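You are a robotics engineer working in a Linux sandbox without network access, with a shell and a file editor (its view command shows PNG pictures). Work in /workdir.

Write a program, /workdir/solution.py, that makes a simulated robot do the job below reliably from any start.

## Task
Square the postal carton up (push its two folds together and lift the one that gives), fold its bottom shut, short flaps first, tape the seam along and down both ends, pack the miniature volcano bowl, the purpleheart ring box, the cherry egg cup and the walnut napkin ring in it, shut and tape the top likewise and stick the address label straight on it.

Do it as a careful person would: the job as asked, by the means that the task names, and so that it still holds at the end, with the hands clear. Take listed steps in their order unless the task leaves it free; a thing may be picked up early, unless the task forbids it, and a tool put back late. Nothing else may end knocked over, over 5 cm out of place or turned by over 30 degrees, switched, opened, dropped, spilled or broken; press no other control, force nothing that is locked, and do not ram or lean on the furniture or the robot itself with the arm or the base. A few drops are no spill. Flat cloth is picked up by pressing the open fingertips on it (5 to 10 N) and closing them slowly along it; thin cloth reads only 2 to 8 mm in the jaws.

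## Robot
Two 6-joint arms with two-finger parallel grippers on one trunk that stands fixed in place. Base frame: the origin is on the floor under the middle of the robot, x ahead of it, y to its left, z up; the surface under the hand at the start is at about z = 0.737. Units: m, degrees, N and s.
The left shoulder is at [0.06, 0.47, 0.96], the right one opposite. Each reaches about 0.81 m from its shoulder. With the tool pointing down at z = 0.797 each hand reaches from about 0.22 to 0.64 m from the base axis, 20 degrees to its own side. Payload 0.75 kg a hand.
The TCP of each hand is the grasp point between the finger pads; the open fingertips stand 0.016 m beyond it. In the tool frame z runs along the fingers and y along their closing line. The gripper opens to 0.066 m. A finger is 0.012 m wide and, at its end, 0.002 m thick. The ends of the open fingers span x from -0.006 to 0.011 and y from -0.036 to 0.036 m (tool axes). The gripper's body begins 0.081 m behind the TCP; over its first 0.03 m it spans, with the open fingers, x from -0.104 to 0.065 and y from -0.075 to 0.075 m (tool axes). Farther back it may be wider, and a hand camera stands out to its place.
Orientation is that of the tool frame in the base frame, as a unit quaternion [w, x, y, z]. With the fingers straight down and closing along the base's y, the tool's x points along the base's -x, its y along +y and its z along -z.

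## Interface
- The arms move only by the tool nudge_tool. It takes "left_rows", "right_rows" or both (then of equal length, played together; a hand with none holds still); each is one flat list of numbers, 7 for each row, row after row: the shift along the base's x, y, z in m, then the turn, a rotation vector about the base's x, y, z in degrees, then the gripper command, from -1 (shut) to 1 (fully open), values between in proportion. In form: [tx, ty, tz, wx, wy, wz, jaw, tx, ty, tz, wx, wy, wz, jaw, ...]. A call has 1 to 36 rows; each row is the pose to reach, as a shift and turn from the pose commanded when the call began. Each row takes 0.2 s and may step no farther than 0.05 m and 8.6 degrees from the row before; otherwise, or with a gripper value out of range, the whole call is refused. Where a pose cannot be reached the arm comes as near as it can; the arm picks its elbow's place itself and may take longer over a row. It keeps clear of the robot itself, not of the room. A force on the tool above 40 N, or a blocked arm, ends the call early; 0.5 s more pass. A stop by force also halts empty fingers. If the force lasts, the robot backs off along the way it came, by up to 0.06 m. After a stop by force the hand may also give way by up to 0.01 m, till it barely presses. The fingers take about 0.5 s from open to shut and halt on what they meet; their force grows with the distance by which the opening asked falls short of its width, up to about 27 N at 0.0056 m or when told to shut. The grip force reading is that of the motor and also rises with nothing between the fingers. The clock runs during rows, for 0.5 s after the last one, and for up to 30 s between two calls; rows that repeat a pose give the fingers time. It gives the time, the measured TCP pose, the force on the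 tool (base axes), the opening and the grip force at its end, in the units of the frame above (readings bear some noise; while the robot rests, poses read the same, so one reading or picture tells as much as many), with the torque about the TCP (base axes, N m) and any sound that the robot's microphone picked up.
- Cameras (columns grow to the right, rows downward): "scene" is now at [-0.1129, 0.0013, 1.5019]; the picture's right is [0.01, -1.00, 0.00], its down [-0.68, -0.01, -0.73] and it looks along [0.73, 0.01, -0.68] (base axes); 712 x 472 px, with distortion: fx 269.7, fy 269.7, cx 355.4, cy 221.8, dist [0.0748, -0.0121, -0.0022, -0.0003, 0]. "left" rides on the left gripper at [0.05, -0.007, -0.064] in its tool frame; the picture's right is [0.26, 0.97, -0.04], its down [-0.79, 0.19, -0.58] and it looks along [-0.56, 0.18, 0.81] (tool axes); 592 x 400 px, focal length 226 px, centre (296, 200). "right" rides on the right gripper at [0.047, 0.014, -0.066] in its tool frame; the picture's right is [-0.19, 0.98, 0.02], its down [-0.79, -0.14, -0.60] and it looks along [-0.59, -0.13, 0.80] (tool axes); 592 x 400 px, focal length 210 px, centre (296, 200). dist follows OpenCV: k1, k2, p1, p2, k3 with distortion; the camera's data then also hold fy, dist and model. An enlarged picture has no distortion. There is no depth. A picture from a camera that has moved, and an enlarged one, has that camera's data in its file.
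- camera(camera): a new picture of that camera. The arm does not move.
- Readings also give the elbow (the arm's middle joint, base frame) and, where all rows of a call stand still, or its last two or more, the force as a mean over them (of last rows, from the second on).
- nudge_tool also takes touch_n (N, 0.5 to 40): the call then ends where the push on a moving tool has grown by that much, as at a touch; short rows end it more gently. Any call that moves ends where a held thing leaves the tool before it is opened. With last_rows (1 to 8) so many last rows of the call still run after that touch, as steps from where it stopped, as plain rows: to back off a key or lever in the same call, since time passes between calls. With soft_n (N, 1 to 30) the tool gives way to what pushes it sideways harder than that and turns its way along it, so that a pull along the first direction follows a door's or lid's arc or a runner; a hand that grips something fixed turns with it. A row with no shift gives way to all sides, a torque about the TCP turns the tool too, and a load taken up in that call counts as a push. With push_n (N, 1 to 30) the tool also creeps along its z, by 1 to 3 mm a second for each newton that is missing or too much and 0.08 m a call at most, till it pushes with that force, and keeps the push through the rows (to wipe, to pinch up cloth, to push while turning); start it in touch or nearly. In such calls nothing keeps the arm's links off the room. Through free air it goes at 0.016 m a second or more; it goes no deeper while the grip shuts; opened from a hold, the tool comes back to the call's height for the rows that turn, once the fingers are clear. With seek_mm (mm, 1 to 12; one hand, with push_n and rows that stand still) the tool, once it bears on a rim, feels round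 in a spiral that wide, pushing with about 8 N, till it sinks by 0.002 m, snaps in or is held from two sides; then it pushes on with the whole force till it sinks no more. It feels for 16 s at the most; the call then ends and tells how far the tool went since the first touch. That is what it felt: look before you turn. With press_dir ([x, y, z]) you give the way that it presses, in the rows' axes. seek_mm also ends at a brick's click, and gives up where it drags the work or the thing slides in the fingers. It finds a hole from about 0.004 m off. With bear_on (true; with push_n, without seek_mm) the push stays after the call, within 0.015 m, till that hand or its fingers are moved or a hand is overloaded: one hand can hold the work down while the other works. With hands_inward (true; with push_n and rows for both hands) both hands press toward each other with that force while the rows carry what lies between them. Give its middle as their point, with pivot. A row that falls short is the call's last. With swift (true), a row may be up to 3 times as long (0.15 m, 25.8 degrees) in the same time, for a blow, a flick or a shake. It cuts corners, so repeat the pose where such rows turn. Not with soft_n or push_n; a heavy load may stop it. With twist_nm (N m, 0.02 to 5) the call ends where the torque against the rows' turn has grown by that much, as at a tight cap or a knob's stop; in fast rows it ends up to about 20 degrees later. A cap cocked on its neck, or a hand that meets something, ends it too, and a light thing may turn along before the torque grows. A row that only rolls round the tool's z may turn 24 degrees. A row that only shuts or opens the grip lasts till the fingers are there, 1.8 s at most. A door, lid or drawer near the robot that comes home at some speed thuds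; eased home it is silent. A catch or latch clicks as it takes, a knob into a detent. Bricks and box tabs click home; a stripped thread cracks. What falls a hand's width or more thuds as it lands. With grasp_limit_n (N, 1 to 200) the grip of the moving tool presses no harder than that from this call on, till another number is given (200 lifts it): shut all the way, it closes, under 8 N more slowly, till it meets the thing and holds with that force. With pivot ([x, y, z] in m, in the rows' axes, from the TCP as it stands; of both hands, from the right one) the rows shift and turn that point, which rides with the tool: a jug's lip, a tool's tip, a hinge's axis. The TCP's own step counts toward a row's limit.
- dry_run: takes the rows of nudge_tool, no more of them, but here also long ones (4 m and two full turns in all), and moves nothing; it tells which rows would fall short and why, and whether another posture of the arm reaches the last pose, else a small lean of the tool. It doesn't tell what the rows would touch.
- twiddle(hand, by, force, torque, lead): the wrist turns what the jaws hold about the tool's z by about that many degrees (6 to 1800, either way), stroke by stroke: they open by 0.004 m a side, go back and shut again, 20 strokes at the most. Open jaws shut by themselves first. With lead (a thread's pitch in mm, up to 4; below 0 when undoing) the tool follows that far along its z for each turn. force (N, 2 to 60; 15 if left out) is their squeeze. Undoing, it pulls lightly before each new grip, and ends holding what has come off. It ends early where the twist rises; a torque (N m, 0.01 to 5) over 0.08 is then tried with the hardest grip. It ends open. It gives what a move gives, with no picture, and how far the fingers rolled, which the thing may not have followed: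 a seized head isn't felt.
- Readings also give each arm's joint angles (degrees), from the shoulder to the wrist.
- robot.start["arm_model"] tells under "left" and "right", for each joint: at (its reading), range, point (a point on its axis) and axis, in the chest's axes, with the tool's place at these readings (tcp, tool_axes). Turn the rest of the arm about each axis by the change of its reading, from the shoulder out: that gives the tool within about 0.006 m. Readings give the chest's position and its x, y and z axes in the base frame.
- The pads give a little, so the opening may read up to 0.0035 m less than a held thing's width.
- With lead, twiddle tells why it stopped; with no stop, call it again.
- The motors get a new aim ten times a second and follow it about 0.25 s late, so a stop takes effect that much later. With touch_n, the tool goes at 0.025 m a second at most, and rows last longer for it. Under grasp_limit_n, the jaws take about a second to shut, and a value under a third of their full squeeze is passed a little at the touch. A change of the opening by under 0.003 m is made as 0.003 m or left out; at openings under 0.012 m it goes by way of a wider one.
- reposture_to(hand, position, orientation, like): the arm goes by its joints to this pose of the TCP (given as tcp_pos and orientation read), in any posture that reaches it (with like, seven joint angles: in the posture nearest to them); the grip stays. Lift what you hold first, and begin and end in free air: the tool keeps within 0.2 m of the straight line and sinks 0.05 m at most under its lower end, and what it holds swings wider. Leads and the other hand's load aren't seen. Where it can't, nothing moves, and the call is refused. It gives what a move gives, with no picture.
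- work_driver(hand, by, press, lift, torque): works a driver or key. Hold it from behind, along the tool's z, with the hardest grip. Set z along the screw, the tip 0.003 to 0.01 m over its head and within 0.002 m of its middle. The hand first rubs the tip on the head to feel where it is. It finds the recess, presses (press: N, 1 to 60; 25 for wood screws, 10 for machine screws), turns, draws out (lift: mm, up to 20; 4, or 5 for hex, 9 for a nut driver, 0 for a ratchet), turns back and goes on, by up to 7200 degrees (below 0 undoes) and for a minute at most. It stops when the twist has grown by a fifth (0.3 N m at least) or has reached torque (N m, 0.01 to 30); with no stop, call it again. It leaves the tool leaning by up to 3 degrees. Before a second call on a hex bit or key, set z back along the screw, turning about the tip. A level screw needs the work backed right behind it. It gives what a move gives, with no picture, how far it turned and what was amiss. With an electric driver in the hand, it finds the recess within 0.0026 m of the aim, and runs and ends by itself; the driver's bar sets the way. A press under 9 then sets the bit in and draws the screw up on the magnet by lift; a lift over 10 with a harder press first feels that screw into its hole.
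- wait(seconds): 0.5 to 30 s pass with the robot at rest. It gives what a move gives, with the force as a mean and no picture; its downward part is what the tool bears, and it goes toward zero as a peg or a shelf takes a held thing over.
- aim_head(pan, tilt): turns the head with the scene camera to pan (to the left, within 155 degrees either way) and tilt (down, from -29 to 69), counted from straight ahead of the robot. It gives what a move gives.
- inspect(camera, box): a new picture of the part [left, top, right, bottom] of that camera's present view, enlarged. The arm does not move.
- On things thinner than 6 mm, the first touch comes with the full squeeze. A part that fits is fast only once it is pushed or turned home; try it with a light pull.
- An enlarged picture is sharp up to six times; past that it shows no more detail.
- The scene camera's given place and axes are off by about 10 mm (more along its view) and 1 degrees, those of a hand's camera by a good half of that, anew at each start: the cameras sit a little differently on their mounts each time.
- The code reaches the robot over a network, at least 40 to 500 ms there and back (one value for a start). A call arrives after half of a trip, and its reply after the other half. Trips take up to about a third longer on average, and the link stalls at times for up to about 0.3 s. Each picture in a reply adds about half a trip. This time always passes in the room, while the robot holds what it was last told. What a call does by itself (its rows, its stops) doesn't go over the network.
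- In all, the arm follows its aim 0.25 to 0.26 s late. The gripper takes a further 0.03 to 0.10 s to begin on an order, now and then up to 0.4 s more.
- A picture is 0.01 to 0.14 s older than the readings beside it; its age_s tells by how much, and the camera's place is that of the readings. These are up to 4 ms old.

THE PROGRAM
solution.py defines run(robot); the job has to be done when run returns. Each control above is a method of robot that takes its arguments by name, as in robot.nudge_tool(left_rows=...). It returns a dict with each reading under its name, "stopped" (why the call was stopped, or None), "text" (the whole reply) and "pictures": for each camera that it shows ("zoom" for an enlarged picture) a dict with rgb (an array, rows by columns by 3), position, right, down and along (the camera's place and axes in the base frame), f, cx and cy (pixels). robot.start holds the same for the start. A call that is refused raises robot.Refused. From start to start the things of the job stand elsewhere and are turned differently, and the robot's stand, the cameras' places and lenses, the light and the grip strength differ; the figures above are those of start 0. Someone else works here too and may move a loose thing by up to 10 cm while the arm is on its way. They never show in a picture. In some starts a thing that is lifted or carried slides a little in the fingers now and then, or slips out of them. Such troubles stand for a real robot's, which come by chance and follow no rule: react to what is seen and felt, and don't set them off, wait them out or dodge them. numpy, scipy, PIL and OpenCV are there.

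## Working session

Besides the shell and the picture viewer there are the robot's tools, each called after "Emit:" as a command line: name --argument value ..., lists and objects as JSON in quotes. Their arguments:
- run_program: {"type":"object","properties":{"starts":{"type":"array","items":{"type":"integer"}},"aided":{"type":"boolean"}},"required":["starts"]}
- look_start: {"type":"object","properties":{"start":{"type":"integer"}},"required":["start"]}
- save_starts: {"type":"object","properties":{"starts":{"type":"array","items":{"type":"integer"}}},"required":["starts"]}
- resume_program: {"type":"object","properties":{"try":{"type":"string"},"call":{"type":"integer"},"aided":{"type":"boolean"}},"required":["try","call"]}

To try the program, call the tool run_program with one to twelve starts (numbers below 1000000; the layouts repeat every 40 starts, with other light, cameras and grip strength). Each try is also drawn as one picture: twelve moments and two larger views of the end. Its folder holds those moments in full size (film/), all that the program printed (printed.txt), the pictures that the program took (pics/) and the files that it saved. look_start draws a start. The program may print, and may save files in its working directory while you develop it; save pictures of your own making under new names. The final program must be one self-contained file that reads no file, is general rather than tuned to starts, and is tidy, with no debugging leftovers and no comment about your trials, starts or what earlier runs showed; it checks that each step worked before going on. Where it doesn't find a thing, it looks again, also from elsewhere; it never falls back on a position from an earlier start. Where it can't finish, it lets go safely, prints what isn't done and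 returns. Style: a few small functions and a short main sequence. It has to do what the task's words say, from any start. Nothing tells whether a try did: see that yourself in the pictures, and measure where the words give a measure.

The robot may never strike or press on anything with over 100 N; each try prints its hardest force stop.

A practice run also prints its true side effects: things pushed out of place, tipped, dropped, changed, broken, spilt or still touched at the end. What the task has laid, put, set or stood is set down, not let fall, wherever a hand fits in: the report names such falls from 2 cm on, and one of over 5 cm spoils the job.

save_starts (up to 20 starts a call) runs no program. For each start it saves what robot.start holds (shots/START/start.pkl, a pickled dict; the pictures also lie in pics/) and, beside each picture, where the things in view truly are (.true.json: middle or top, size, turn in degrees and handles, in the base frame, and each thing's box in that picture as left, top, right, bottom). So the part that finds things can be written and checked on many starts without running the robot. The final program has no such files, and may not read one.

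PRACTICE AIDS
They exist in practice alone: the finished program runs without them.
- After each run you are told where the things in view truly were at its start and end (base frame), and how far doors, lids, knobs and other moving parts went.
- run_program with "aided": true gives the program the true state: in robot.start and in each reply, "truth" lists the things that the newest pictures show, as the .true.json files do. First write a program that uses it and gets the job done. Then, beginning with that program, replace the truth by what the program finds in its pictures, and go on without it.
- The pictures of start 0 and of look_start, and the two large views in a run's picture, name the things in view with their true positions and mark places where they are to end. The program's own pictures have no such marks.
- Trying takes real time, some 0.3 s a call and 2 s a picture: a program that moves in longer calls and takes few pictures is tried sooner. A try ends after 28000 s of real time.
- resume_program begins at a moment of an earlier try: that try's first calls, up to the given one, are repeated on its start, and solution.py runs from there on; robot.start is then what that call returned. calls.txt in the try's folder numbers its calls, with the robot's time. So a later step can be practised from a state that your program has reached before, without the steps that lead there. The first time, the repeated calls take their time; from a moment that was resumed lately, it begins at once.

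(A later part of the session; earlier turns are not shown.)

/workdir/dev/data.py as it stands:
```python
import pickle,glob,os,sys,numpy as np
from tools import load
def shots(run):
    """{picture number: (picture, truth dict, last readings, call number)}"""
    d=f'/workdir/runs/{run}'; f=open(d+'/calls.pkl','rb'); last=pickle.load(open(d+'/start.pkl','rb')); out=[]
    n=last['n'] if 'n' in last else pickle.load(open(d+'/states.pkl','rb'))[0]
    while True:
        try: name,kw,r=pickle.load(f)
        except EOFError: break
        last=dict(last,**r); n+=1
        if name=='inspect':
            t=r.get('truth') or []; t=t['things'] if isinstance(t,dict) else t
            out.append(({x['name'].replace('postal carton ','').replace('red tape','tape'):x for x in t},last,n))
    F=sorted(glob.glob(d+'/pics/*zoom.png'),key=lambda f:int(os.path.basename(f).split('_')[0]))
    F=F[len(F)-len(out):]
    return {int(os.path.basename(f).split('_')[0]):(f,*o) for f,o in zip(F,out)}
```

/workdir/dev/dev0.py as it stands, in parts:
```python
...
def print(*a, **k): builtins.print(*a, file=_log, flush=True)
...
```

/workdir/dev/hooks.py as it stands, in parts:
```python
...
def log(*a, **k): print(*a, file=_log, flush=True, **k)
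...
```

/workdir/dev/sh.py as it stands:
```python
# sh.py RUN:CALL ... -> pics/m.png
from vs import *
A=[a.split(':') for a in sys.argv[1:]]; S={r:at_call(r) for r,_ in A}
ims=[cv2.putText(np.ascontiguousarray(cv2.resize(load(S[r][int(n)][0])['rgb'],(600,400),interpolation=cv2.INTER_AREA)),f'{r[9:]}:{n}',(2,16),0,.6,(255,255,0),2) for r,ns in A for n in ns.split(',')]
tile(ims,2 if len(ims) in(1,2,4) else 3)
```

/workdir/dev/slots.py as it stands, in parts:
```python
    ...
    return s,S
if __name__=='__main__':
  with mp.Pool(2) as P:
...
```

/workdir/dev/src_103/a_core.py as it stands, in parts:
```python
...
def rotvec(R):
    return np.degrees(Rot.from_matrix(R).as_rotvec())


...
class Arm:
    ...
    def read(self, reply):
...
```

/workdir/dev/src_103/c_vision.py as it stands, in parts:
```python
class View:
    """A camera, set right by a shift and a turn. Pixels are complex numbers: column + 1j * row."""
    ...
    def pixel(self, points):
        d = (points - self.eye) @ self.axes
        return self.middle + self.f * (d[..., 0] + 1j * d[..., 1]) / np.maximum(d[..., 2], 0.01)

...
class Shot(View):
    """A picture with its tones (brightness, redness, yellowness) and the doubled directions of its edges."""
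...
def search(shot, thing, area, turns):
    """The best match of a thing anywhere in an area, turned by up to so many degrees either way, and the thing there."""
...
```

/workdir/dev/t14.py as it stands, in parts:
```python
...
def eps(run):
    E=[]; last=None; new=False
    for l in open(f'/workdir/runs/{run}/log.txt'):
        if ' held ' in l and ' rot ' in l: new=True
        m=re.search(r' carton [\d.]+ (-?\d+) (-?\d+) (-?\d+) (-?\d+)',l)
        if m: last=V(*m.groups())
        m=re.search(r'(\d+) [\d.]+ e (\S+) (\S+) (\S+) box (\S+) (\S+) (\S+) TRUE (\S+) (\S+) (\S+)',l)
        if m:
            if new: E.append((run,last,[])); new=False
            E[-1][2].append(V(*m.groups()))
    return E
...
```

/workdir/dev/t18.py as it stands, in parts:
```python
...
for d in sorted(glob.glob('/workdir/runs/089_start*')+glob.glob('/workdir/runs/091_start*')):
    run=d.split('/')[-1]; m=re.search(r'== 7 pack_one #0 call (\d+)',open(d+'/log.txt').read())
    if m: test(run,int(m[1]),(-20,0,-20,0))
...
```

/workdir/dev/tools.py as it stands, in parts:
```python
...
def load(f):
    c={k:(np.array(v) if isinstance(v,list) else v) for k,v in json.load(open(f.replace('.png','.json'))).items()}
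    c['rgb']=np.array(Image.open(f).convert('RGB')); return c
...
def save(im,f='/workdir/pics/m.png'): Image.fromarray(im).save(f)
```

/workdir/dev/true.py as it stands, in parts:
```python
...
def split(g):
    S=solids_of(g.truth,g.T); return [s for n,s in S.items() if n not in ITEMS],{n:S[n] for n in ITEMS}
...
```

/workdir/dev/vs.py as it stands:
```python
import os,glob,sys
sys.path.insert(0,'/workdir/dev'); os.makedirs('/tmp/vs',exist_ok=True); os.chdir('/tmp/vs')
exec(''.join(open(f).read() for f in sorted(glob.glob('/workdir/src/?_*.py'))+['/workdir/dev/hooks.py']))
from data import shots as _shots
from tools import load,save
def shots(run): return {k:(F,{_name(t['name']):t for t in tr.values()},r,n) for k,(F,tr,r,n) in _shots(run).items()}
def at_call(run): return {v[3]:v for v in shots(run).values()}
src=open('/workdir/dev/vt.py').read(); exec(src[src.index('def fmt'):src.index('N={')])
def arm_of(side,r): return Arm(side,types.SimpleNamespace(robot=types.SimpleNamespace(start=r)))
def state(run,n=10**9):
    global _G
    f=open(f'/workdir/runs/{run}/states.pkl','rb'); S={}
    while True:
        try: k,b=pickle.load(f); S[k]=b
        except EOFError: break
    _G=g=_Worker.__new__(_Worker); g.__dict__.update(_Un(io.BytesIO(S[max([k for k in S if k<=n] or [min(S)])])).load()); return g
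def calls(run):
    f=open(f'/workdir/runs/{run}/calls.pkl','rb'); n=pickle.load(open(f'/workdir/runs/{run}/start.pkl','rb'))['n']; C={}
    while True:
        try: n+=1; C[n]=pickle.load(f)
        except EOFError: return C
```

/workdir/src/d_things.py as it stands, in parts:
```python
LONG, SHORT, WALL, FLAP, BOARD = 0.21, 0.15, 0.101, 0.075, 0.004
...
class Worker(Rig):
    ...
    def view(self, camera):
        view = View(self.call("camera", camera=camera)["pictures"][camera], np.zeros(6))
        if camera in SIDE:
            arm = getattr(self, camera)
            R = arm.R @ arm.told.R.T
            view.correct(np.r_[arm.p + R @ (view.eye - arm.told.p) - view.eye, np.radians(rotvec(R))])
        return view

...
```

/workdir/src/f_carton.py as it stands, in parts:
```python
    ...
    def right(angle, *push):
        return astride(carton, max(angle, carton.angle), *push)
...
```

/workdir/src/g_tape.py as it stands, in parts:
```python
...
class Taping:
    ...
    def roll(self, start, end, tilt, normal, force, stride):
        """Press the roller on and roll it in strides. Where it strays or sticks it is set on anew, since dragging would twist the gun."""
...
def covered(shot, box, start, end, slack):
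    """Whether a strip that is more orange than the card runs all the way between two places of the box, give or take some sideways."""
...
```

View /workdir/pics/m.png

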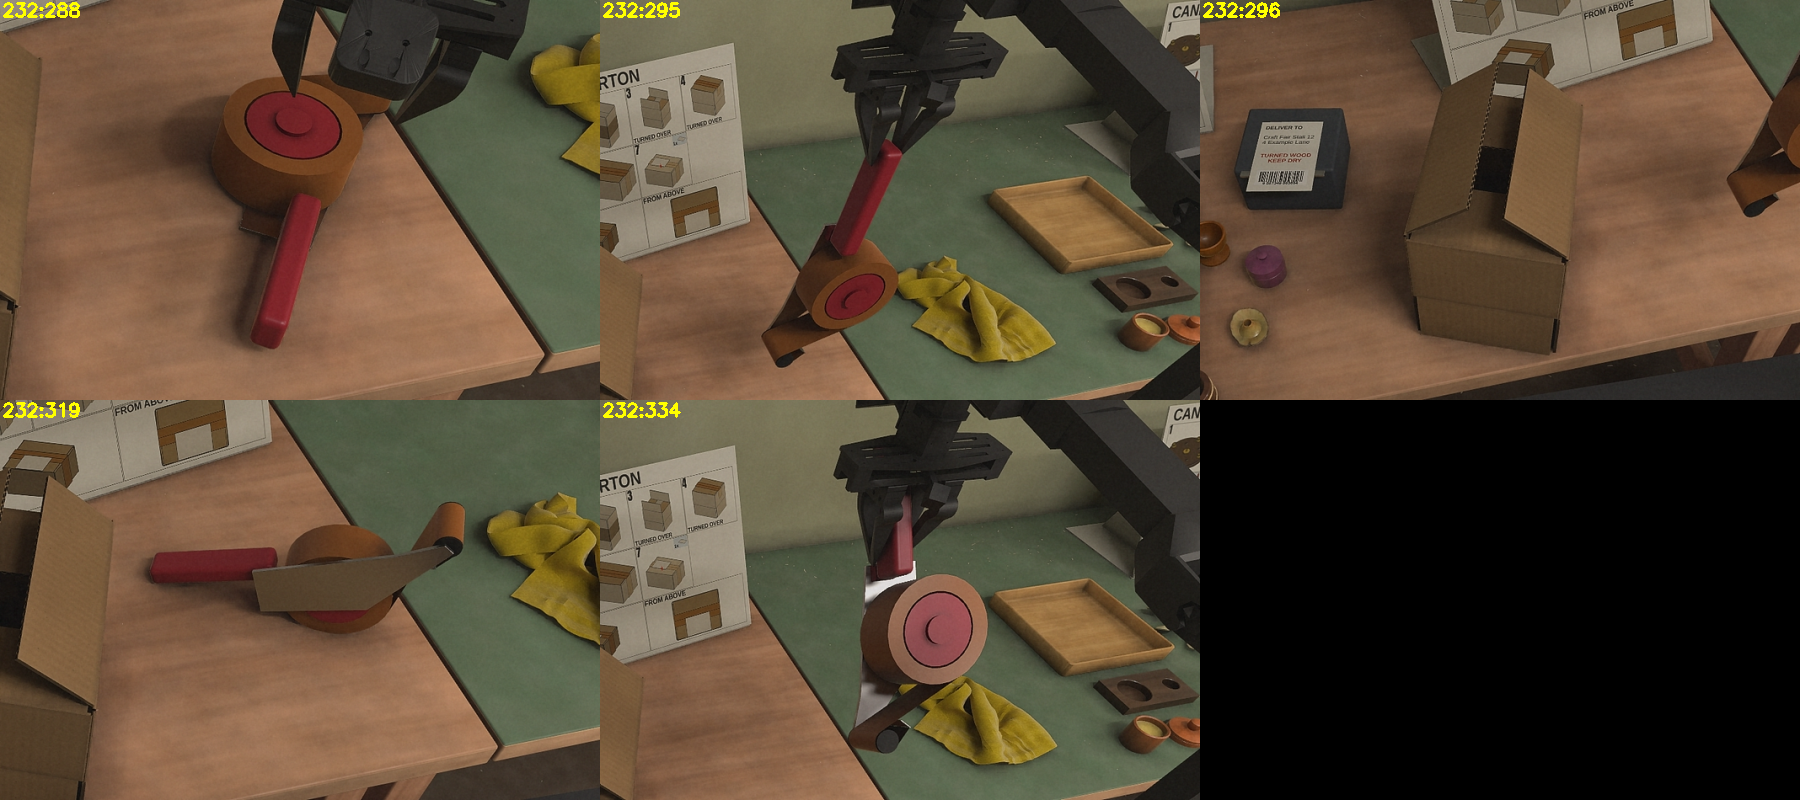

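```bash
cd /workdir && grep -n "egg cup\|^==" runs/116_start246/log.txt | cut -c1-150 | head -40; grep -l "egg cup.*TILT\|ring.*TILT\|bowl.*TILT" runs/09[5-9]*/log.txt runs/1[01]*/log.txt
```

```text
11:  search egg cup 0.00 0.00
12:  112 egg cup 0.62 478 6 -12 | e -3 3 yaw -99
18:== 0 square_up #0 call 128 t 224 cpu 32
23:  146 egg cup 0.64 478 6 -15 | e -3 3 yaw -99
24:  shift egg cup left 478 6 744 -> 430 190 744 0 -60 -60 -59 -57 -56 -55 -54 -53 -52 -51 -50 -49 ease 74 100 -0.97
25:  search egg cup 0.44 0.64
26:  153 egg cup 0.64 478 6 -14 | e -3 3 yaw -99
29:  search egg cup 0.29 0.64
30:  173 egg cup 0.29 445 187 -6 | e -1 -1 yaw -86 TILT 83
46:== 1 stand #0 call 240 t 478 cpu 56
53:== 2 fold_short_flaps #0 call 256 t 522 cpu 64
56:== 3 fold_long_flaps #0 call 265 t 555 cpu 67
59:== 4 tape #0 call 274 t 587 cpu 69
101:== 4 tape #1 call 386 t 793 cpu 90
141:== 4 tape #2 call 492 t 987 cpu 107
209:== 5 tip_over #0 call 673 t 1268 cpu 135
214:== 5 tip_over #1 call 682 t 1292 cpu 136
219:== 6 spread_flaps #0 call 691 t 1317 cpu 139
222:== 7 pack_one #0 call 699 t 1341 cpu 141
223:  search egg cup 0.29 0.51
224:  702 egg cup 0.29 445 187 -17 | e -1 -1 yaw -86 TILT 83
231:== 7 pack_one #1 call 724 t 1381 cpu 147
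232:  search egg cup 0.28 0.41
233:  727 egg cup 0.29 444 188 -23 | e -2 0 yaw -86 TILT 83
241:== 8 pack_one #0 call 749 t 1432 cpu 151
242:  750 egg cup 0.29 445 187 -25 | e -1 -1 yaw -86 TILT 83
245:  shift egg cup left 445 187 744 -> 340 120 744 0 8 14 17 21 23 32 33 37 38 42 43 46 ease 100 100 -1.00
246:  756 egg cup 0.26 446 185 -24 | e -0 -3 yaw -86 TILT 83
250:  search egg cup 0.21 0.33
251:  778 FAILED the egg cup was not found @929: 422 -49 794 yaw -20 tilt 90 a 88 tb-24
253:== 8 pack_one #1 call 786 t 1488 cpu 157
254:  search egg cup 0.21 0.33
255:  795 FAILED the egg cup was not found @920: 422 -49 794 yaw -20 tilt 90 a 88 tb-24
257:== 8 pack_one #2 call 803 t 1512 cpu 161
258:  search egg cup 0.21 0.33
259:  812 FAILED the egg cup was not found @920: 422 -49 794 yaw -20 tilt 90 a 88 tb-24
261:== 8 pack_one #3 call 820 t 1536 cpu 164
262:  search egg cup 0.22 0.33
263:  829 FAILED the egg cup was not found @920: 422 -49 794 yaw -20 tilt 90 a 88 tb-24
265:== 8 pack_one #4 call 837 t 1559 cpu 167
runs/101_start100/log.txt
runs/107_start207/log.txt
runs/116_start246/log.txt
```

```bash
cd /workdir && sed -n 18,45p runs/116_start246/log.txt | cut -c1-170; grep -h "TILT" runs/101_start100/log.txt runs/107_start207/log.txt | head -4 | cut -c1-150; grep -B4 -m1 "TILT" runs/107_start207/log.txt | cut -c1-170;  grep -B4 -m1 "TILT" runs/101_start100/log.txt | cut -c1-170; sed -n 146,175p runs/116_start246/calls.txt | grep inspect | awk '{printf "%s ", $1}'
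```

```text
== 0 square_up #0 call 128 t 224 cpu 32
  place 472 -197 -94 -> 360 -200 -94 bench 400 -125 744
  shift ring box left 395 32 744 -> 350 220 744 0 -42 -41 -41 -40 -40 -40 -39 -39 -38 -38 -37 -36 ease 85 85 -1.00
  136 grip: 393 32 762 yaw 66 tilt 0 z -2 39 tip 397 36 9 | l -0 2 -2 F -1 -0 3 g 43
  141 put: 348 221 764 yaw 66 tilt 1 z -0 41 tip 352 224 10 | l -1 3 -1 F 2 -0 1 g 43
  146 egg cup 0.64 478 6 -15 | e -3 3 yaw -99
  shift egg cup left 478 6 744 -> 430 190 744 0 -60 -60 -59 -57 -56 -55 -54 -53 -52 -51 -50 -49 ease 74 100 -0.97
  search egg cup 0.44 0.64
  153 egg cup 0.64 478 6 -14 | e -3 3 yaw -99
  157 grip: 486 6 768 yaw -83 tilt 68 z -9 57 tip 480 10 11 | l 3 4 -3 F 0 1 4 g 30
  162 put: 434 189 769 yaw -83 tilt 68 z -7 58 tip 428 193 13 | l -2 3 -1 F -0 1 2 g 30
  search egg cup 0.29 0.64
  173 egg cup 0.29 445 187 -6 | e -1 -1 yaw -86 TILT 83
  slide 35 -35 -87 0
  175 carton 0.38 472 -197 -94 2 -0 -0 -0 -0 | e -0 3 yaw -95 tilt 0 a 2 
  180 carton 0.41 371 -200 -95 2 0 0 -0 0 | e 1 2 yaw -95 tilt 0 a 2 
  place 371 -200 -95 -> 371 -200 -95 bench 400 -125 744
  shift volcano bowl left 374 148 744 -> 470 50 744 80 -113 -112 -110 -107 -101 -99 -93 -93 -93 -88 -75 -58 ease 84 100 -0.98
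  188 grip: 376 147 752 yaw 165 tilt 0 z -2 18 tip 375 150 3 | l -0 2 -2 F 2 0 2 g 42
  193 put: 467 53 753 yaw -115 tilt 1 z -1 20 tip 468 52 5 | l -3 1 -1 F -2 1 2 g 42
  199 carton 0.39 371 -200 -95 2 0 0 -0 0 | e 0 2 yaw -95 tilt 0 a 2 
  221 up -12 1 force 27 span 0.346: 380 -121 744 yaw -96 tilt 0 a 8  | l 9 -1 11 F -1 19 7 g 66 | r 2 9 0 F -4 -22 -2 g 43
  223 span 0.349: 377 -123 747 yaw -96 tilt 1 a 34  | l 7 -1 9 F -7 10 5 g 65 | r 1 4 -2 F -0 -5 -3 g 43
  228 rest: 378 -122 746 yaw -96 tilt 1 a 30  | l 11 0 10 F 1 1 4 g 65 | r -1 2 -2 F 5 1 0 g 66
  230 fork: 377 -124 748 yaw -96 tilt 1 a 80  | l 11 0 10 F 1 2 5 g 66 | r 3 3 6 F -4 -5 -1 g 66
  232 square: 376 -123 747 yaw -97 tilt 2 a 98  | l 11 1 10 F -1 7 10 g 66 | r 1 3 3 F -2 -3 12 g 66
  236 over: 380 -127 744 yaw -97 tilt 0 a 135  | l 4 2 0 F 4 -3 -2 g 66 | r 5 -3 5 F -4 -7 14 g 66
  240 carton 0.35 371 -131 -97 93 0 0 -0 -0 | e 0 2 yaw -97 tilt 0 a 92 
  495 napkin ring 0.25 404 386 35 | e 40 489 yaw 173 TILT 5
  518 napkin ring 0.26 402 385 34 | e 38 488 yaw 173 TILT 5
  539 napkin ring 0.26 402 385 32 | e 38 488 yaw 173 TILT 5
  550 napkin ring 0.24 402 385 34 | e 38 488 yaw 173 TILT 5
  397 FAILED a thing slipped from the hand @925: 425 -45 787 yaw -19 tilt 90 a 88 bf90 bl90 tf-18 | r -1 1 -0 F -1 -0 -0 g 0
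  405 carton 0.49 401 -120 -20 88 -18 1 -24 0 | e ? yaw -19 tilt 90 a -1 tb-25
== 8 pack_one #1 call 405 t 734 cpu 87
  search ring box 0.03 0.85
  409 ring box 0.48 374 53 -43 | e 5 -3 yaw -97 TILT 151
  483 grip: 305 108 771 yaw 11 tilt 6 z -2 48 tip 311 117 16 | r 3 1 2 F 0 0 5 g 50
  489 put: 395 -136 783 yaw 152 tilt 6 z 10 60 tip 381 -143 26 | r -0 -0 2 F -1 0 6 g 49
  494 carton 0.45 402 -119 -14 88 -18 0 -23 2 | e ? yaw -14 tilt 90 a -1 tb-24
== 9 pack_one #0 call 494 t 994 cpu 103
  495 napkin ring 0.25 404 386 35 | e 40 489 yaw 173 TILT 5
146 147 150 152 153 157 162 166 167 168 171 173 175 
```

```bash
cd /workdir/dev; OMP_NUM_THREADS=1 python3 sh.py 116_start246:146,150,157,162,173,778; cat > /tmp/q.py <<'E'
exec(open('/workdir/dev/vs.py').read())
C=calls('116_start246')
for n in range(154,158):
    name,args,r=C[n][:3]
    if 'left_tcp_pos' in r:
        print(n,name,np.round(r['left_tcp_pos'],3),r['left_finger_gap'],r['left_contact_force'],r['left_joint angles'], np.round(Rot.from_quat(np.roll(r['left_orientation'],-1)).as_matrix().T,2).tolist())
E
OMP_NUM_THREADS=1 python3 /tmp/q.py; grep -h -A12 "shift egg cup\|in egg cup" ../runs/1[01]*/log.txt | grep -A4 "shift egg cup\|in egg cup" | grep "grip:" | awk '{printf "%s:%s:%s ", $9,$16,$NF}'
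```

```text
154 nudge_tool [0.474 0.003 0.819] 0.0658 [-8.7, 9.0, 0.8] [44.6, 60.1, 0.0, 38.9, 12.7, 70.6, 134.5] [[0.06, -0.96, 0.28], [-1.0, -0.05, 0.03], [-0.01, -0.28, -0.96]]
155 nudge_tool [0.482 0.011 0.779] 0.0658 [-1.0, 0.4, 0.4] [43.6, 62.7, 0.0, 41.6, 13.2, 65.1, 133.0] [[0.07, -0.96, 0.28], [-1.0, -0.06, 0.03], [-0.01, -0.28, -0.96]]
156 nudge_tool [0.479 0.011 0.775] 0.0302 [0.5, 1.0, 3.9] [43.8, 62.9, 0.0, 42.0, 13.4, 65.1, 132.8] [[0.06, -0.96, 0.27], [-1.0, -0.06, 0.03], [-0.01, -0.28, -0.96]]
0:12:44 0:12:43 0:14:43 0:8:41 0:12:41 0:13:44 0:12:44 0:13:44 0:9:37 0:10:37 0:12:41 0:10:40 0:13:37 0:11:35 0:10:42 0:11:41 0:11:42 0:10:42 0:13:42 0:10:41 0:10:39 0:11:39 0:11:38 0:12:39 0:7:37 0:7:37 0:9:37 0:12:37 2:12:48 6:16:50 0:12:41 0:14:41 0:8:39 0:10:37 0:11:37 0:10:37 0:11:42 0:12:42 0:14:42 0:10:40 0:12:40 0:11:38 0:7:36 0:10:39 1:14:38 0:11:43 0:11:42 0:11:43 0:12:41 0:9:38 0:11:39 0:9:37 0:12:41 0:10:40 0:12:40 0:9:39 0:10:39 0:5:38 0:12:41 0:11:39 0:10:40 0:9:39 0:12:39 0:14:39 0:14:43 0:13:44 0:12:43 0:11:37 1:9:37 0:11:41 0:12:40 0:9:38 0:15:39 0:13:41 1:13:41 0:11:36 0:11:36 0:7:38 0:11:40 0:10:40 0:9:41 0:11:41 1:7:40 0:9:39 0:16:40 0:9:41 0:10:41 0:12:41 0:12:41 0:11:40 0:11:40 0:11:40 0:6:37 0:9:38 0:9:37 0:9:39 0:10:38 0:9:38 0:12:37 0:12:37 0:11:41 0:13:41 1:8:39 0:10:39 0:9:40 0:7:38 0:11:37 0:14:38 0:12:43 0:13:43 0:10:41 0:8:38 0:13:39 0:6:37 0:9:40 0:14:39 0:11:39 0:8:38 0:12:43 0:8:42 0:11:42 0:8:42 68:11:30 84:14:49 0:10:39 0:11:38 0:12:38 0:8:36 0:11:36 0:11:42 0:13:42 0:11:42 0:11:38 0:7:36 0:10:41 1:9:40 0:11:40 0:7:37 0:11:38 0:5:35 0:10:40 1:13:41 0:10:40 0:11:40 0:9:39 0:14:40 
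```

View /workdir/pics/m.png

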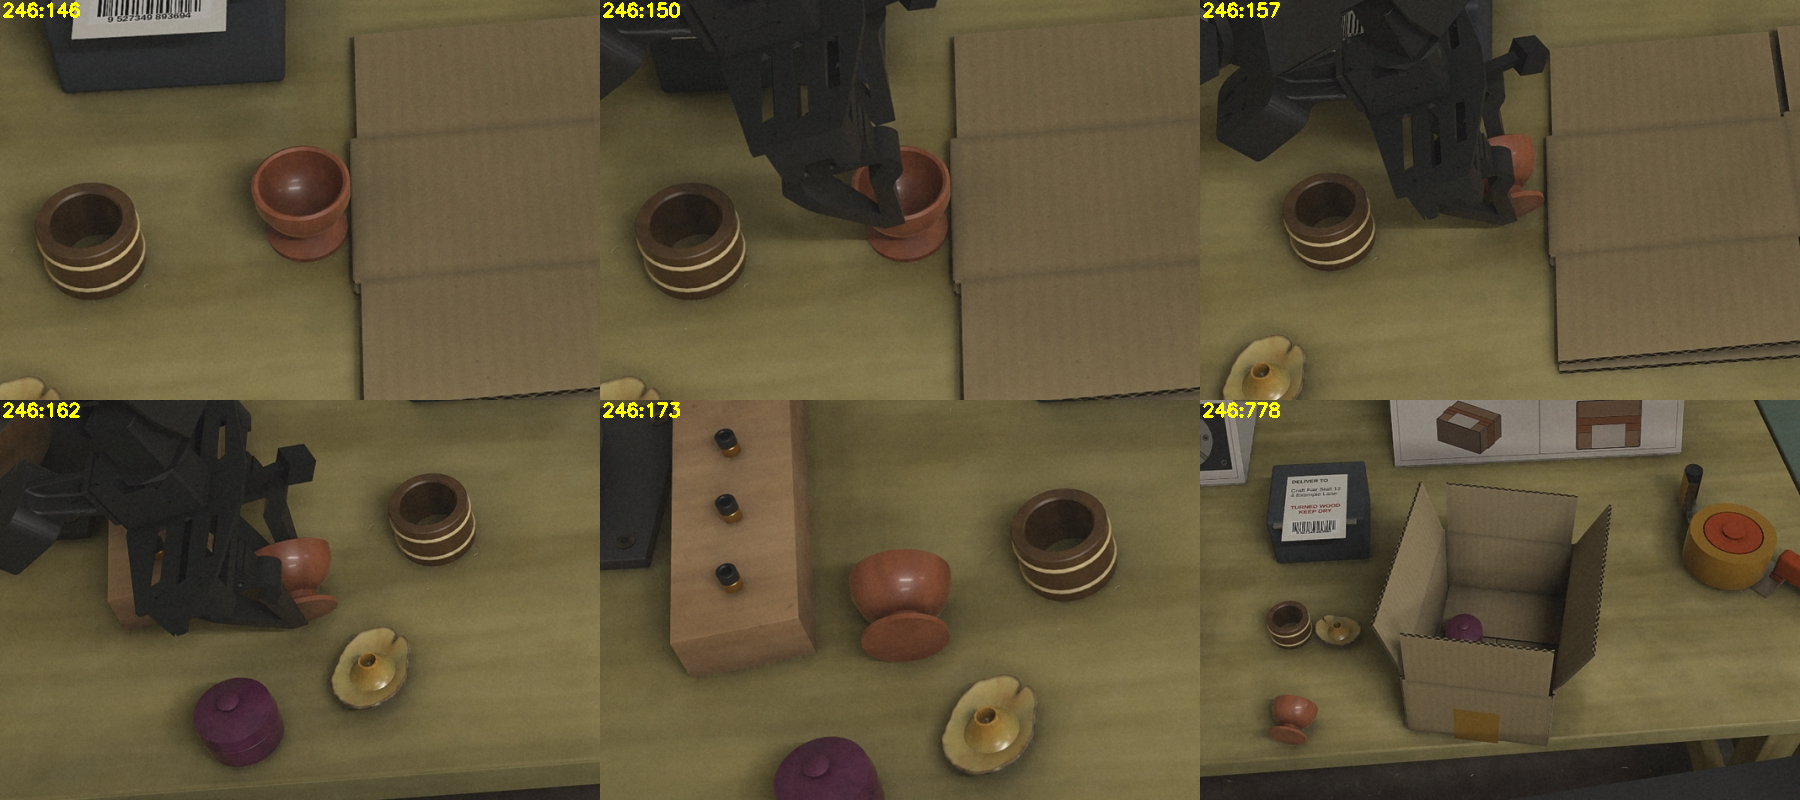

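```bash
cd /workdir && sed -n '59,208p' runs/116_start246/log.txt | sed 's/<rip> *//; s/ lag.*fix/ fix/' | cut -c1-105 | awk 'NR<=3 || (NR>=22 && NR<=44) || (NR>=66 && NR<=84) || NR>=118'
```

```text
== 4 tape #0 call 274 t 587 cpu 69
  275 tape gun 0.64 481 -476 38 | e 4 3 yaw 37
  278 tape gun 0.63 481 -476 38 | e 4 3 yaw 37
  334 0.60 e -2 -2 2 box -1 -3 1 TRUE -14 1 12 miss 5 -1 1 fix -11 -4 2
336 0.61 e 0 -1 2 box -1 -3 1 TRUE 13 3 12 miss 5 2 1 fix -14 -5 2
338 0.60 e -1 0 2 box -1 -3 1 TRUE 40 1 12 miss 1 1 1 fix -15 -6 2
340 0.60 e 1 -2 2 box -1 -3 1 TRUE 67 1 12 miss 0 1 2 fix -15 -7 2
342 0.57 e 0 -0 2 box -1 -3 1 TRUE 97 0 13 miss 1 1 2 fix -16 -7 2
  347 0.61 e -3 -0 6 box -1 -3 1 TRUE 123 -3 -18 miss -18 0 0 fix -1 -8 -1
  349 0.63 e -3 -3 6 box -1 -3 1 TRUE 138 -3 -19 miss -2 -2 0 fix 1 -6 -1
352 0.62 e -3 -0 5 box -1 -3 1 TRUE 124 26 -37 miss 1 30 -19 fix -6 -27 12
  adopt 8 -11 -7
  355 0.65 e -1 -2 4 box -2 -4 1 TRUE 136 1 -7 miss -2 2 9 fix 2 -2 -7
  357 0.63 e -1 -3 5 box -2 -3 1 TRUE 141 -4 -17 miss 3 -3 1 fix -1 1 -8
  360 0.65 e -1 -2 6 box -2 -3 1 TRUE 123 -4 -18 miss 3 -2 1 fix 1 -2 -9
362 0.65 e -1 -2 6 box -2 -3 1 TRUE 123 -3 -40 miss 3 -2 -2 fix 1 -1 -7
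  364 0.65 e -0 -2 6 box -1 -3 1 TRUE 122 -3 -54 miss 3 -1 3 fix -0 0 -10
<snap>   hang 13 -5
  377 gun back: 476 -484 771 yaw 35 tilt 0 z -2 56 tip 447 -530 157 | l -1 2 -0 F -1 0 -3 g 52 | r 4 -2 0
  380 carton 0.32 389 -120 -17 93 90 90 90 90 | e 2 2 yaw 163 tilt 90 a 88 bb90 bl91 br91
  381 carton 0.33 389 -120 -17 92 90 90 90 90 | e 2 2 yaw 163 tilt 90 a 88 bb90 bl91 br91
  covered 58 60 59 58 59 60 60 62 64 63 66 64
  covered 65 65 65 66 65 67 67 66 67 64 64 65
  covered 45 44 42 38 36 35 36 35 34 24 10 2
== 4 tape #1 call 386 t 793 cpu 90
  387 tape gun 0.65 480 -481 36 | e 4 3 yaw 35
  451 0.62 e -2 -4 7 box -1 -3 1 TRUE 132 0 -15 miss -8 1 4 fix -3 -1 -7
  453 0.61 e -3 -2 6 box -2 -3 1 TRUE 139 -1 -17 miss -1 1 1 fix -2 -2 -8
  456 0.64 e -4 -5 6 box -1 -3 1 TRUE 122 21 -37 miss -2 20 -18 fix -4 -16 5
  adopt 5 -7 -4
  459 0.60 e -6 -2 27 box -1 -4 1 TRUE 142 -2 -15 miss -2 -0 25 fix 2 0 -20
  461 0.64 e -3 -1 5 box -2 -4 1 TRUE 142 -2 -32 miss 2 1 -14 fix 0 -1 -9
  463 0.64 e -3 -2 5 box -2 -4 1 TRUE 142 -3 -23 miss 2 -0 -5 fix -1 -1 -5
466 0.64 e -2 -3 6 box -1 -3 1 TRUE 122 -7 -21 miss 1 -5 -2 fix -1 -1 -3
  468 0.63 e -3 -3 6 box -1 -3 1 TRUE 122 1 -39 miss 0 3 -1 fix -2 -3 -3
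470 0.65 e -3 -4 7 box -1 -3 1 TRUE 122 -1 -60 miss 0 -1 -2 fix -3 -2 -2
<snap>   hang 11 -4
  483 gun back: 473 -484 771 yaw 35 tilt 0 z -2 56 tip 443 -529 154 | l 0 -2 -6 F 1 -1 -4 g 52 | r 1 -2 -
  486 carton 0.32 389 -120 -17 93 90 90 90 90 | e 1 2 yaw 163 tilt 90 a 88 bb90 bl91 br91
  487 carton 0.33 389 -120 -17 93 90 90 90 90 | e 1 2 yaw 163 tilt 90 a 88 bb90 bl91 br91
  covered 62 59 59 60 59 60 63 61 63 63 65 68
  covered 65 66 64 63 64 63 67 67 65 66 66 67
  covered 42 44 43 44 45 43 39 37 35 23 9 1
== 4 tape #2 call 492 t 987 cpu 107
  493 tape gun 0.64 477 -481 36 | e 4 3 yaw 35
  585 0.64 e 3 -3 3 box -8 -6 1 TRUE -105 7 20 miss 1 14 -7 fix 0 10 9
588 0.66 e 1 -3 3 box -7 -6 1 TRUE -104 -11 13 miss -1 -3 2 fix 1 12 12
590 0.64 e -1 -1 3 box -4 -11 1 TRUE -69 -12 13 miss -0 2 3 fix 1 10 13
592 0.61 e 1 -2 3 box -3 -14 1 TRUE -36 -13 13 miss 4 2 3 fix -2 9 13
594 0.57 e -2 -1 3 box -2 -16 1 TRUE -5 -12 13 miss 3 1 2 fix -4 9 13
  599 0.62 e 1 -1 2 box -2 -10 1 TRUE -25 -21 35 miss -5 -12 7 fix 0 19 3
  601 0.61 e -0 -1 3 box 3 -4 1 TRUE -19 -4 24 miss -3 -4 -4 fix 2 22 7
  603 0.61 e 2 -3 3 box 5 -3 1 TRUE -13 11 26 miss 4 8 -3 fix -1 15 9
  606 0.62 e -0 -1 2 box 4 -3 1 TRUE -13 3 13 miss 3 3 3 fix -3 13 12
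608 0.61 e 1 -2 5 box 4 -4 1 TRUE 18 5 14 miss 6 4 5 fix -7 10 13
610 0.59 e 2 -1 5 box 4 -4 1 TRUE 41 2 13 miss 1 2 5 fix -7 9 13
612 0.58 e 2 -1 5 box 3 -4 1 TRUE 74 2 13 miss 4 1 5 fix -11 9 12
614 0.59 e 2 -1 5 box -4 -4 1 TRUE 100 0 13 miss 7 -1 5 fix -16 10 12
  619 0.65 e -1 -2 8 box -7 -3 1 TRUE 118 0 6 miss -14 1 27 fix -4 9 -12
  621 0.68 e -1 1 7 box 5 -3 1 TRUE 128 8 -33 miss -18 14 -13 fix 10 -3 -2
  623 0.68 e -1 -6 8 box -4 -3 1 TRUE 151 -4 -25 miss 15 -5 -5 fix -2 1 1
626 0.65 e 0 2 7 box 5 -4 1 TRUE 122 12 -39 miss -4 18 -20 fix 1 -11 15
  adopt 9 -8 -8
  629 0.68 e 1 -3 2 box -5 -3 1 TRUE 140 4 -11 miss 8 4 4 fix -6 -3 -3
  631 0.69 e 1 -2 4 box -5 -3 1 TRUE 128 2 -16 miss -5 3 1 fix -2 -5 -4
634 0.67 e 0 -4 7 box 5 -4 1 TRUE 122 -12 -19 miss -4 -12 2 fix -0 -1 -5
  637 0.67 e 1 -1 4 box -6 -4 1 TRUE 140 -4 -14 miss 9 -2 3 fix -9 -4 -7
  639 0.69 e 2 2 5 box -6 -4 1 TRUE 124 1 -20 miss -7 6 -2 fix -3 -8 -5
  641 0.67 e 0 1 5 box -7 -4 1 TRUE 132 -8 -13 miss -1 -5 5 fix -3 -4 -9
644 0.68 e 1 1 5 box 5 -4 1 TRUE 121 -8 -22 miss -4 -2 -4 fix -2 -3 -7
  646 0.65 e 0 4 5 box -5 -4 1 TRUE 122 0 -36   647 FAILED the tape gun or the box gave way @1535: 423 -5
<snap>   hang 22 -0
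  658 gun back: 484 -477 771 yaw 35 tilt 0 z -2 56 tip 450 -527 157 | l -10 -7 -0 F 0 0 19 g 52 | r 7 0 -
  667 carton 0.34 407 -127 -11 92 90 90 90 90 | e 2 3 yaw 169 tilt 90 a 88 bb90 bf90 bl91 br91
  668 carton 0.34 407 -127 -11 92 90 90 90 90 | e 2 3 yaw 169 tilt 90 a 88 bb90 bf90 bl91 br91
  covered 61 57 56 61 60 58 59 61 61 60 66 67
  covered 68 69 65 65 65 67 66 67 65 66 65 66
  covered 46 47 47 46 45 44 40 38 37 37 36 37
```

```bash
cd /workdir/dev && sed -n '59,80p' ../runs/116_start246/log.txt | sed 's/<rip> *//; s/ lag.*fix/ fix/' | cut -c1-105 | tail -17; cat > /tmp/q.py <<'E'
exec(open('/workdir/dev/vs.py').read())
import re
out=[]
for r in sorted(glob.glob('/workdir/runs/1[01][1679]_start*/log.txt')):
    L=[l for l in open(r)]
    for i,l in enumerate(L):
        if 'covered' in l and 'covered' in L[i-1] and 'covered' in L[i-2]:
            v=np.array(l.split()[1:],float); out.append((round(np.sort(v)[1]/v.max(),2),r.split('/')[-2],' '.join(l.split()[1:])))
print(len(out))
for o in sorted(out)[:10]: print(o)
E
OMP_NUM_THREADS=1 python3 /tmp/q.py; grep -n "camera" ../runs/116_start246/calls.txt | head -5 | tr '\n' ' '; OMP_NUM_THREADS=1 python3 sh.py 116_start246:384,490,671
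```

```text
  292 0.65 e -1 -1 0 box -1 -3 -1 TRUE -133 -1 29 miss 6 -0 6 fix -5 0 -5
  294 0.66 e -1 0 -0 box -1 -3 -1 TRUE -136 -2 25 miss 4 1 1 fix -8 -1 -5
  296 0.58 e -5 3 -0 box -0 -3 -1 TRUE -136 -3 -54 miss -0 1 -0 fix -8 -2 -5
  299 0.56 e -5 1 -1 box -1 -3 -1 TRUE -120 -8 -53 miss -0 -6 -0 fix 5 3 -5
  302 0.59 e -4 -2 0 box -0 -3 -1 TRUE -143 -6 -49 miss -0 -7 -0 fix -8 4 -5
  304 0.58 e -5 -0 -1 box -0 -3 -1 TRUE -142 -1 -53 miss -0 0 -0 fix -8 3 -5
  307 0.56 e -5 1 -1 box -1 -3 -1 TRUE -119 1 -53 miss -0 4 -0 fix 7 5 -5
309 0.54 e -4 0 -1 box -1 -3 -1 TRUE -119 2 -33 miss -0 3 -0 fix 14 3 -5
311 0.57 e -5 1 -0 box -0 -3 -1 TRUE -118 2 -11 miss -0 4 -0 fix 18 -0 -5
  315 0.67 e -1 -1 1 box -1 -3 -1 TRUE -96 1 23 miss -1 2 -5 fix -7 -2 -1
318 0.63 e -2 -2 2 box -0 -3 1 TRUE -87 0 12 miss 6 -1 1 fix -11 -1 2
320 0.64 e -1 -1 1 box -0 -2 1 TRUE -63 4 12 miss 3 3 0 fix -13 -3 2
322 0.63 e -1 -1 1 box -0 -3 1 TRUE -37 3 12 miss 1 2 0 fix -14 -5 3
324 0.57 e -1 0 2 box -0 -3 1 TRUE -10 2 12 miss -1 2 0 fix -13 -6 3
  329 0.59 e -1 -0 1 box -1 -3 1 TRUE -26 -5 32 miss -6 -5 2 fix -8 -2 -3
  331 0.62 e 0 -1 1 box -1 -3 1 TRUE -21 4 27 miss 0 3 -3 fix -8 -4 -0
  334 0.60 e -2 -2 2 box -1 -3 1 TRUE -14 1 12 miss 5 -1 1 fix -11 -4 2
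85
(np.float64(0.13), '111_start234', '43 45 45 43 45 38 19 5 6 22 42 45')
(np.float64(0.2), '116_start246', '42 44 43 44 45 43 39 37 35 23 9 1')
(np.float64(0.22), '116_start246', '45 44 42 38 36 35 36 35 34 24 10 2')
(np.float64(0.54), '116_start250', '46 44 41 39 40 41 41 40 39 37 25 8')
(np.float64(0.66), '111_start227', '37 41 42 40 43 47 42 39 36 31 29 31')
(np.float64(0.67), '116_start272', '55 53 53 54 53 50 46 42 40 39 37 37')
(np.float64(0.73), '107_start235', '45 45 45 43 39 36 34 35 34 34 33 32')
(np.float64(0.74), '107_start216', '46 43 47 47 47 43 37 37 37 37 35 34')
(np.float64(0.74), '111_start208', '65 63 58 49 49 49 48 53 51 50 48 47')
(np.float64(0.75), '107_start207', '59 57 55 51 51 53 51 53 51 48 44 41')
2:2 1.6 s camera 170:170 327.1 s camera 384:384 787.2 s camera 490:490 981.6 s camera 671:671 1262.9 s camera Traceback (most recent call last):
  File "/workdir/dev/sh.py", line 4, in <module>
    ims=[cv2.putText(np.ascontiguousarray(cv2.resize(load(S[r][int(n)][0])['rgb'],(600,400),interpolation=cv2.INTER_AREA)),f'{r[9:]}:{n}',(2,16),0,.6,(255,255,0),2) for r,ns in A for n in ns.split(',')]
                                                          ~~~~^^^^^^^^
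KeyError: 384
```

View /workdir/pics/m.png

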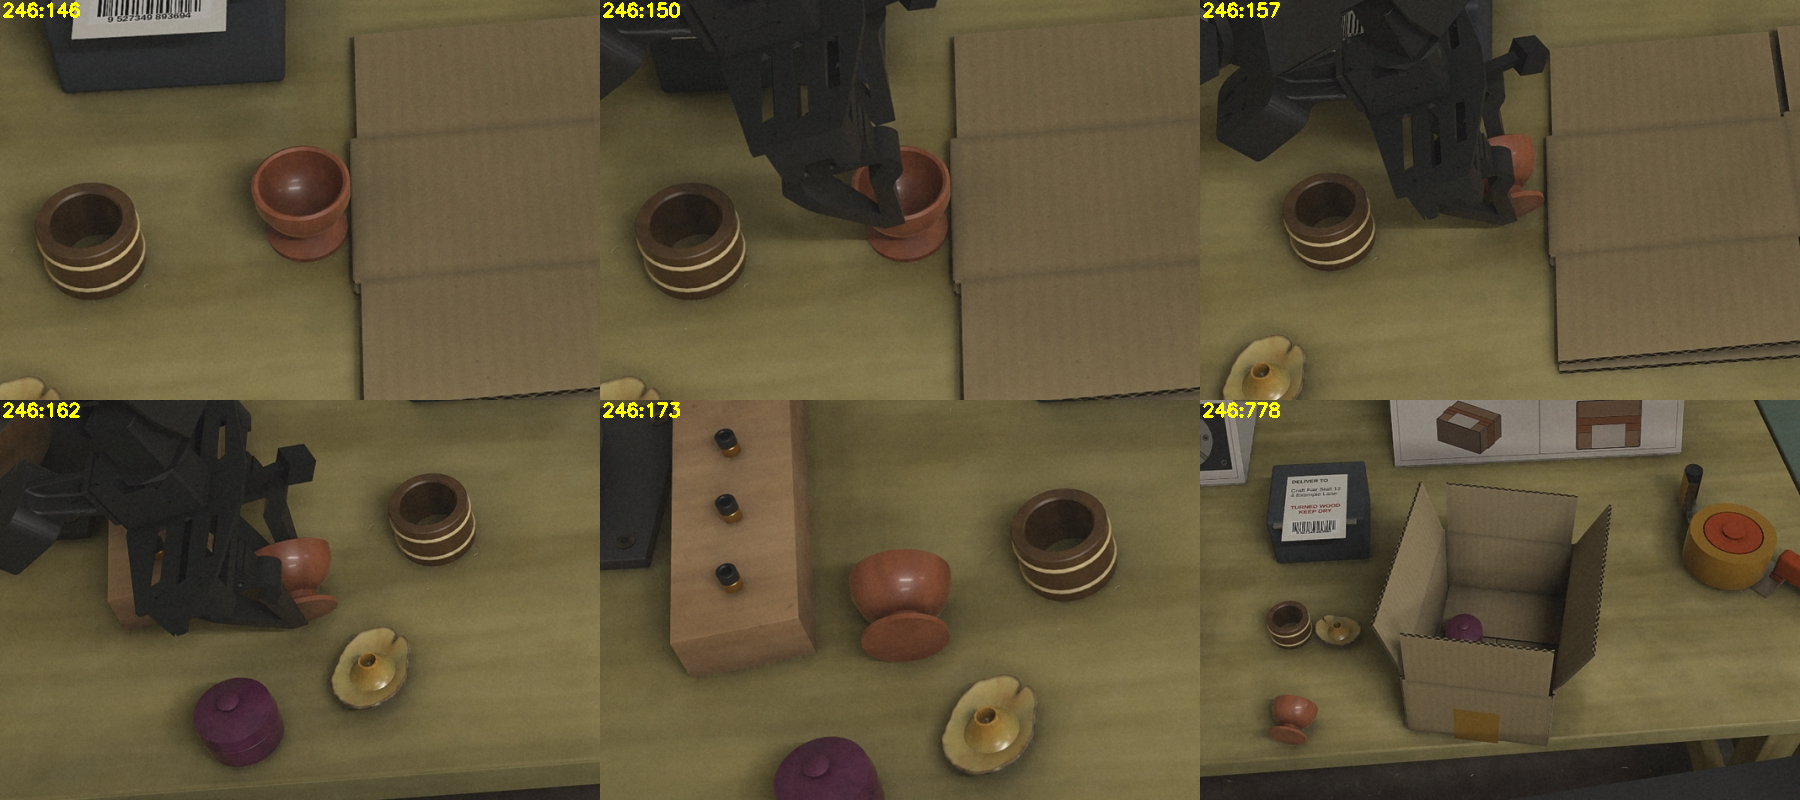

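```bash
cd /workdir/dev && cat > far.py <<'E'
exec(open('/workdir/dev/vs.py').read())
import re
def far_cases(run):
    L=[l for l in open(f'/workdir/runs/{run}/log.txt')]; C=None
    for i,l in enumerate(L):
        if 'covered' in l and 'covered' in L[i-1] and 'covered' in L[i-2]:
            C=C or calls(run); A=at_call(run)
            n=int(re.search(r'call (\d+)',L[i+1])[1]); g=state(run,n)
            k=max(k for k in C if k<=n and C[k][0]=='inspect' and C[k][1]['camera']=='right')
            for j in range(k-4,k): g.right.read(C[j][2])
            pic=load(A[k][0]); view=View(pic,np.zeros(6)); arm=g.right
            R = arm.R @ arm.told.R.T
            yield k,g,Shot(pic,np.r_[arm.p + R @ (view.eye - arm.told.p) - view.eye, np.radians(rotvec(R))])
if __name__=='__main__':
    ims=[]
    for run in sys.argv[1:]:
        for k,g,shot in far_cases(run):
            im=shot.rgb.copy(); box=g.carton; end=LONG/2+BOARD
            for h in (0,-.018,-.036,-.05):
                p=shot.pixel(np.array([box.lid+end*box.seam+h*Z+s*box.left for s in (-.024-.055*(h==0),.024+.055*(h==0))])); cv2.line(im,*[(int(q.real),int(q.imag)) for q in p],(0,255,0),1)
            ims.append(cv2.putText(cv2.resize(im,(440,330),interpolation=cv2.INTER_AREA),f'{run[9:]}:{k}',(2,16),0,.55,(255,255,0),2))
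    ims=ims[:6]; ims+=[0*ims[0]]*(-len(ims)%3)
    from PIL import Image
    Image.fromarray(np.vstack([np.hstack(ims[i:i+3]) for i in range(0,len(ims),3)])).save('/workdir/pics/m.png')
E
OMP_NUM_THREADS=1 python3 far.py 116_start246 111_start234 && echo ok
```

```text
ok
```

View /workdir/pics/m.png

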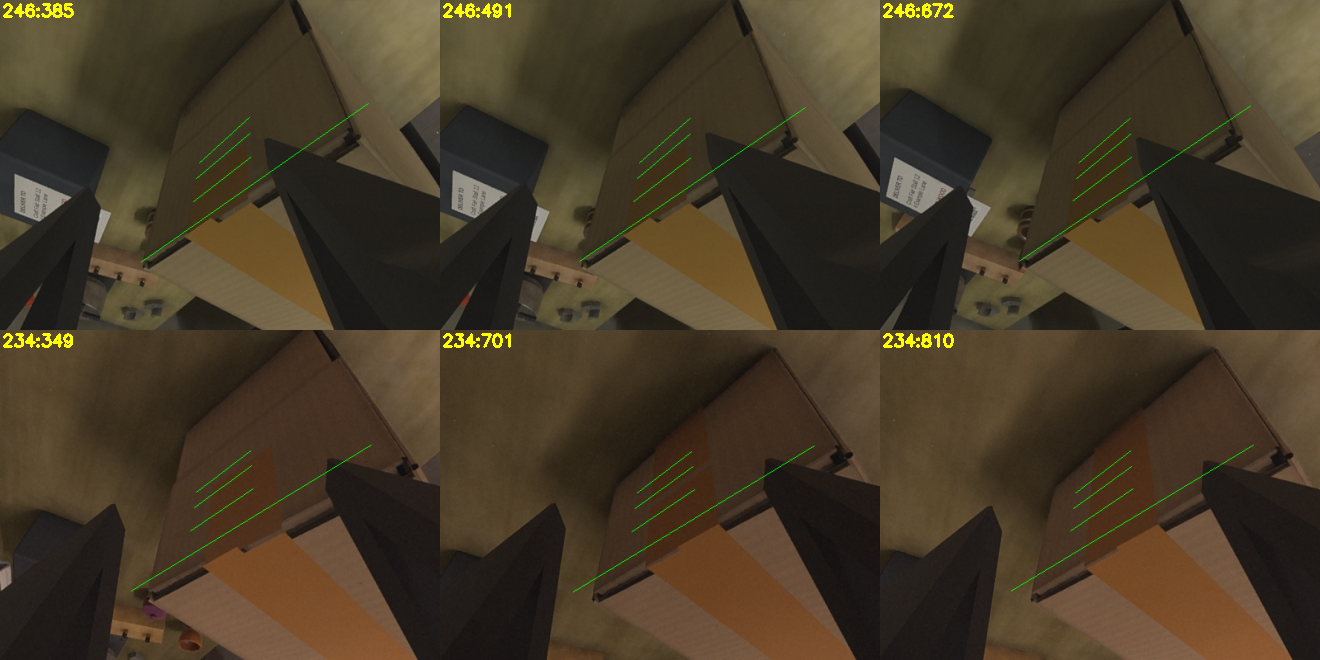

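```bash
cd /workdir/dev; cat > /tmp/q.py <<'E'
__name__='x'
exec(open('/workdir/dev/far.py').read())
rows=[]; end=LONG/2+BOARD
for r in sorted(glob.glob('/workdir/runs/1[01][1567]_start*/log.txt')):
    run=r.split('/')[-2]
    try:
        for k,g,shot in far_cases(run):
            o=[]
            for a,b in ((18,36),(14,30),(12,28),(10,26)):
                got=[]; log=lambda *a: got.append(a[1])
                covered(shot,g.carton,(end,-a/1000),(end,-b/1000),0.02); o.append(int(np.sort(np.array(got[0].split(),float))[1]))
            rows.append((o,run,k))
    except Exception as e: print(run,e)
for j in range(4): print([ (r[0][j],r[1][9:],r[2]) for r in sorted(rows,key=lambda r:r[0][j])[:6]])
print(len(rows))
E
OMP_NUM_THREADS=1 python3 /tmp/q.py
```

```text
[(6, '234', 701), (9, '246', 491), (10, '246', 385), (12, '232', 460), (25, '250', 649), (31, '89', 423)]
[(11, '234', 701), (14, '232', 460), (31, '89', 423), (32, '85', 376), (33, '85', 715), (33, '224', 346)]
[(14, '232', 460), (31, '85', 376), (32, '89', 423), (33, '85', 715), (33, '250', 329), (34, '224', 346)]
[(15, '232', 460), (30, '85', 376), (31, '89', 423), (33, '250', 329), (34, '85', 715), (35, '81', 350)]
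87
```

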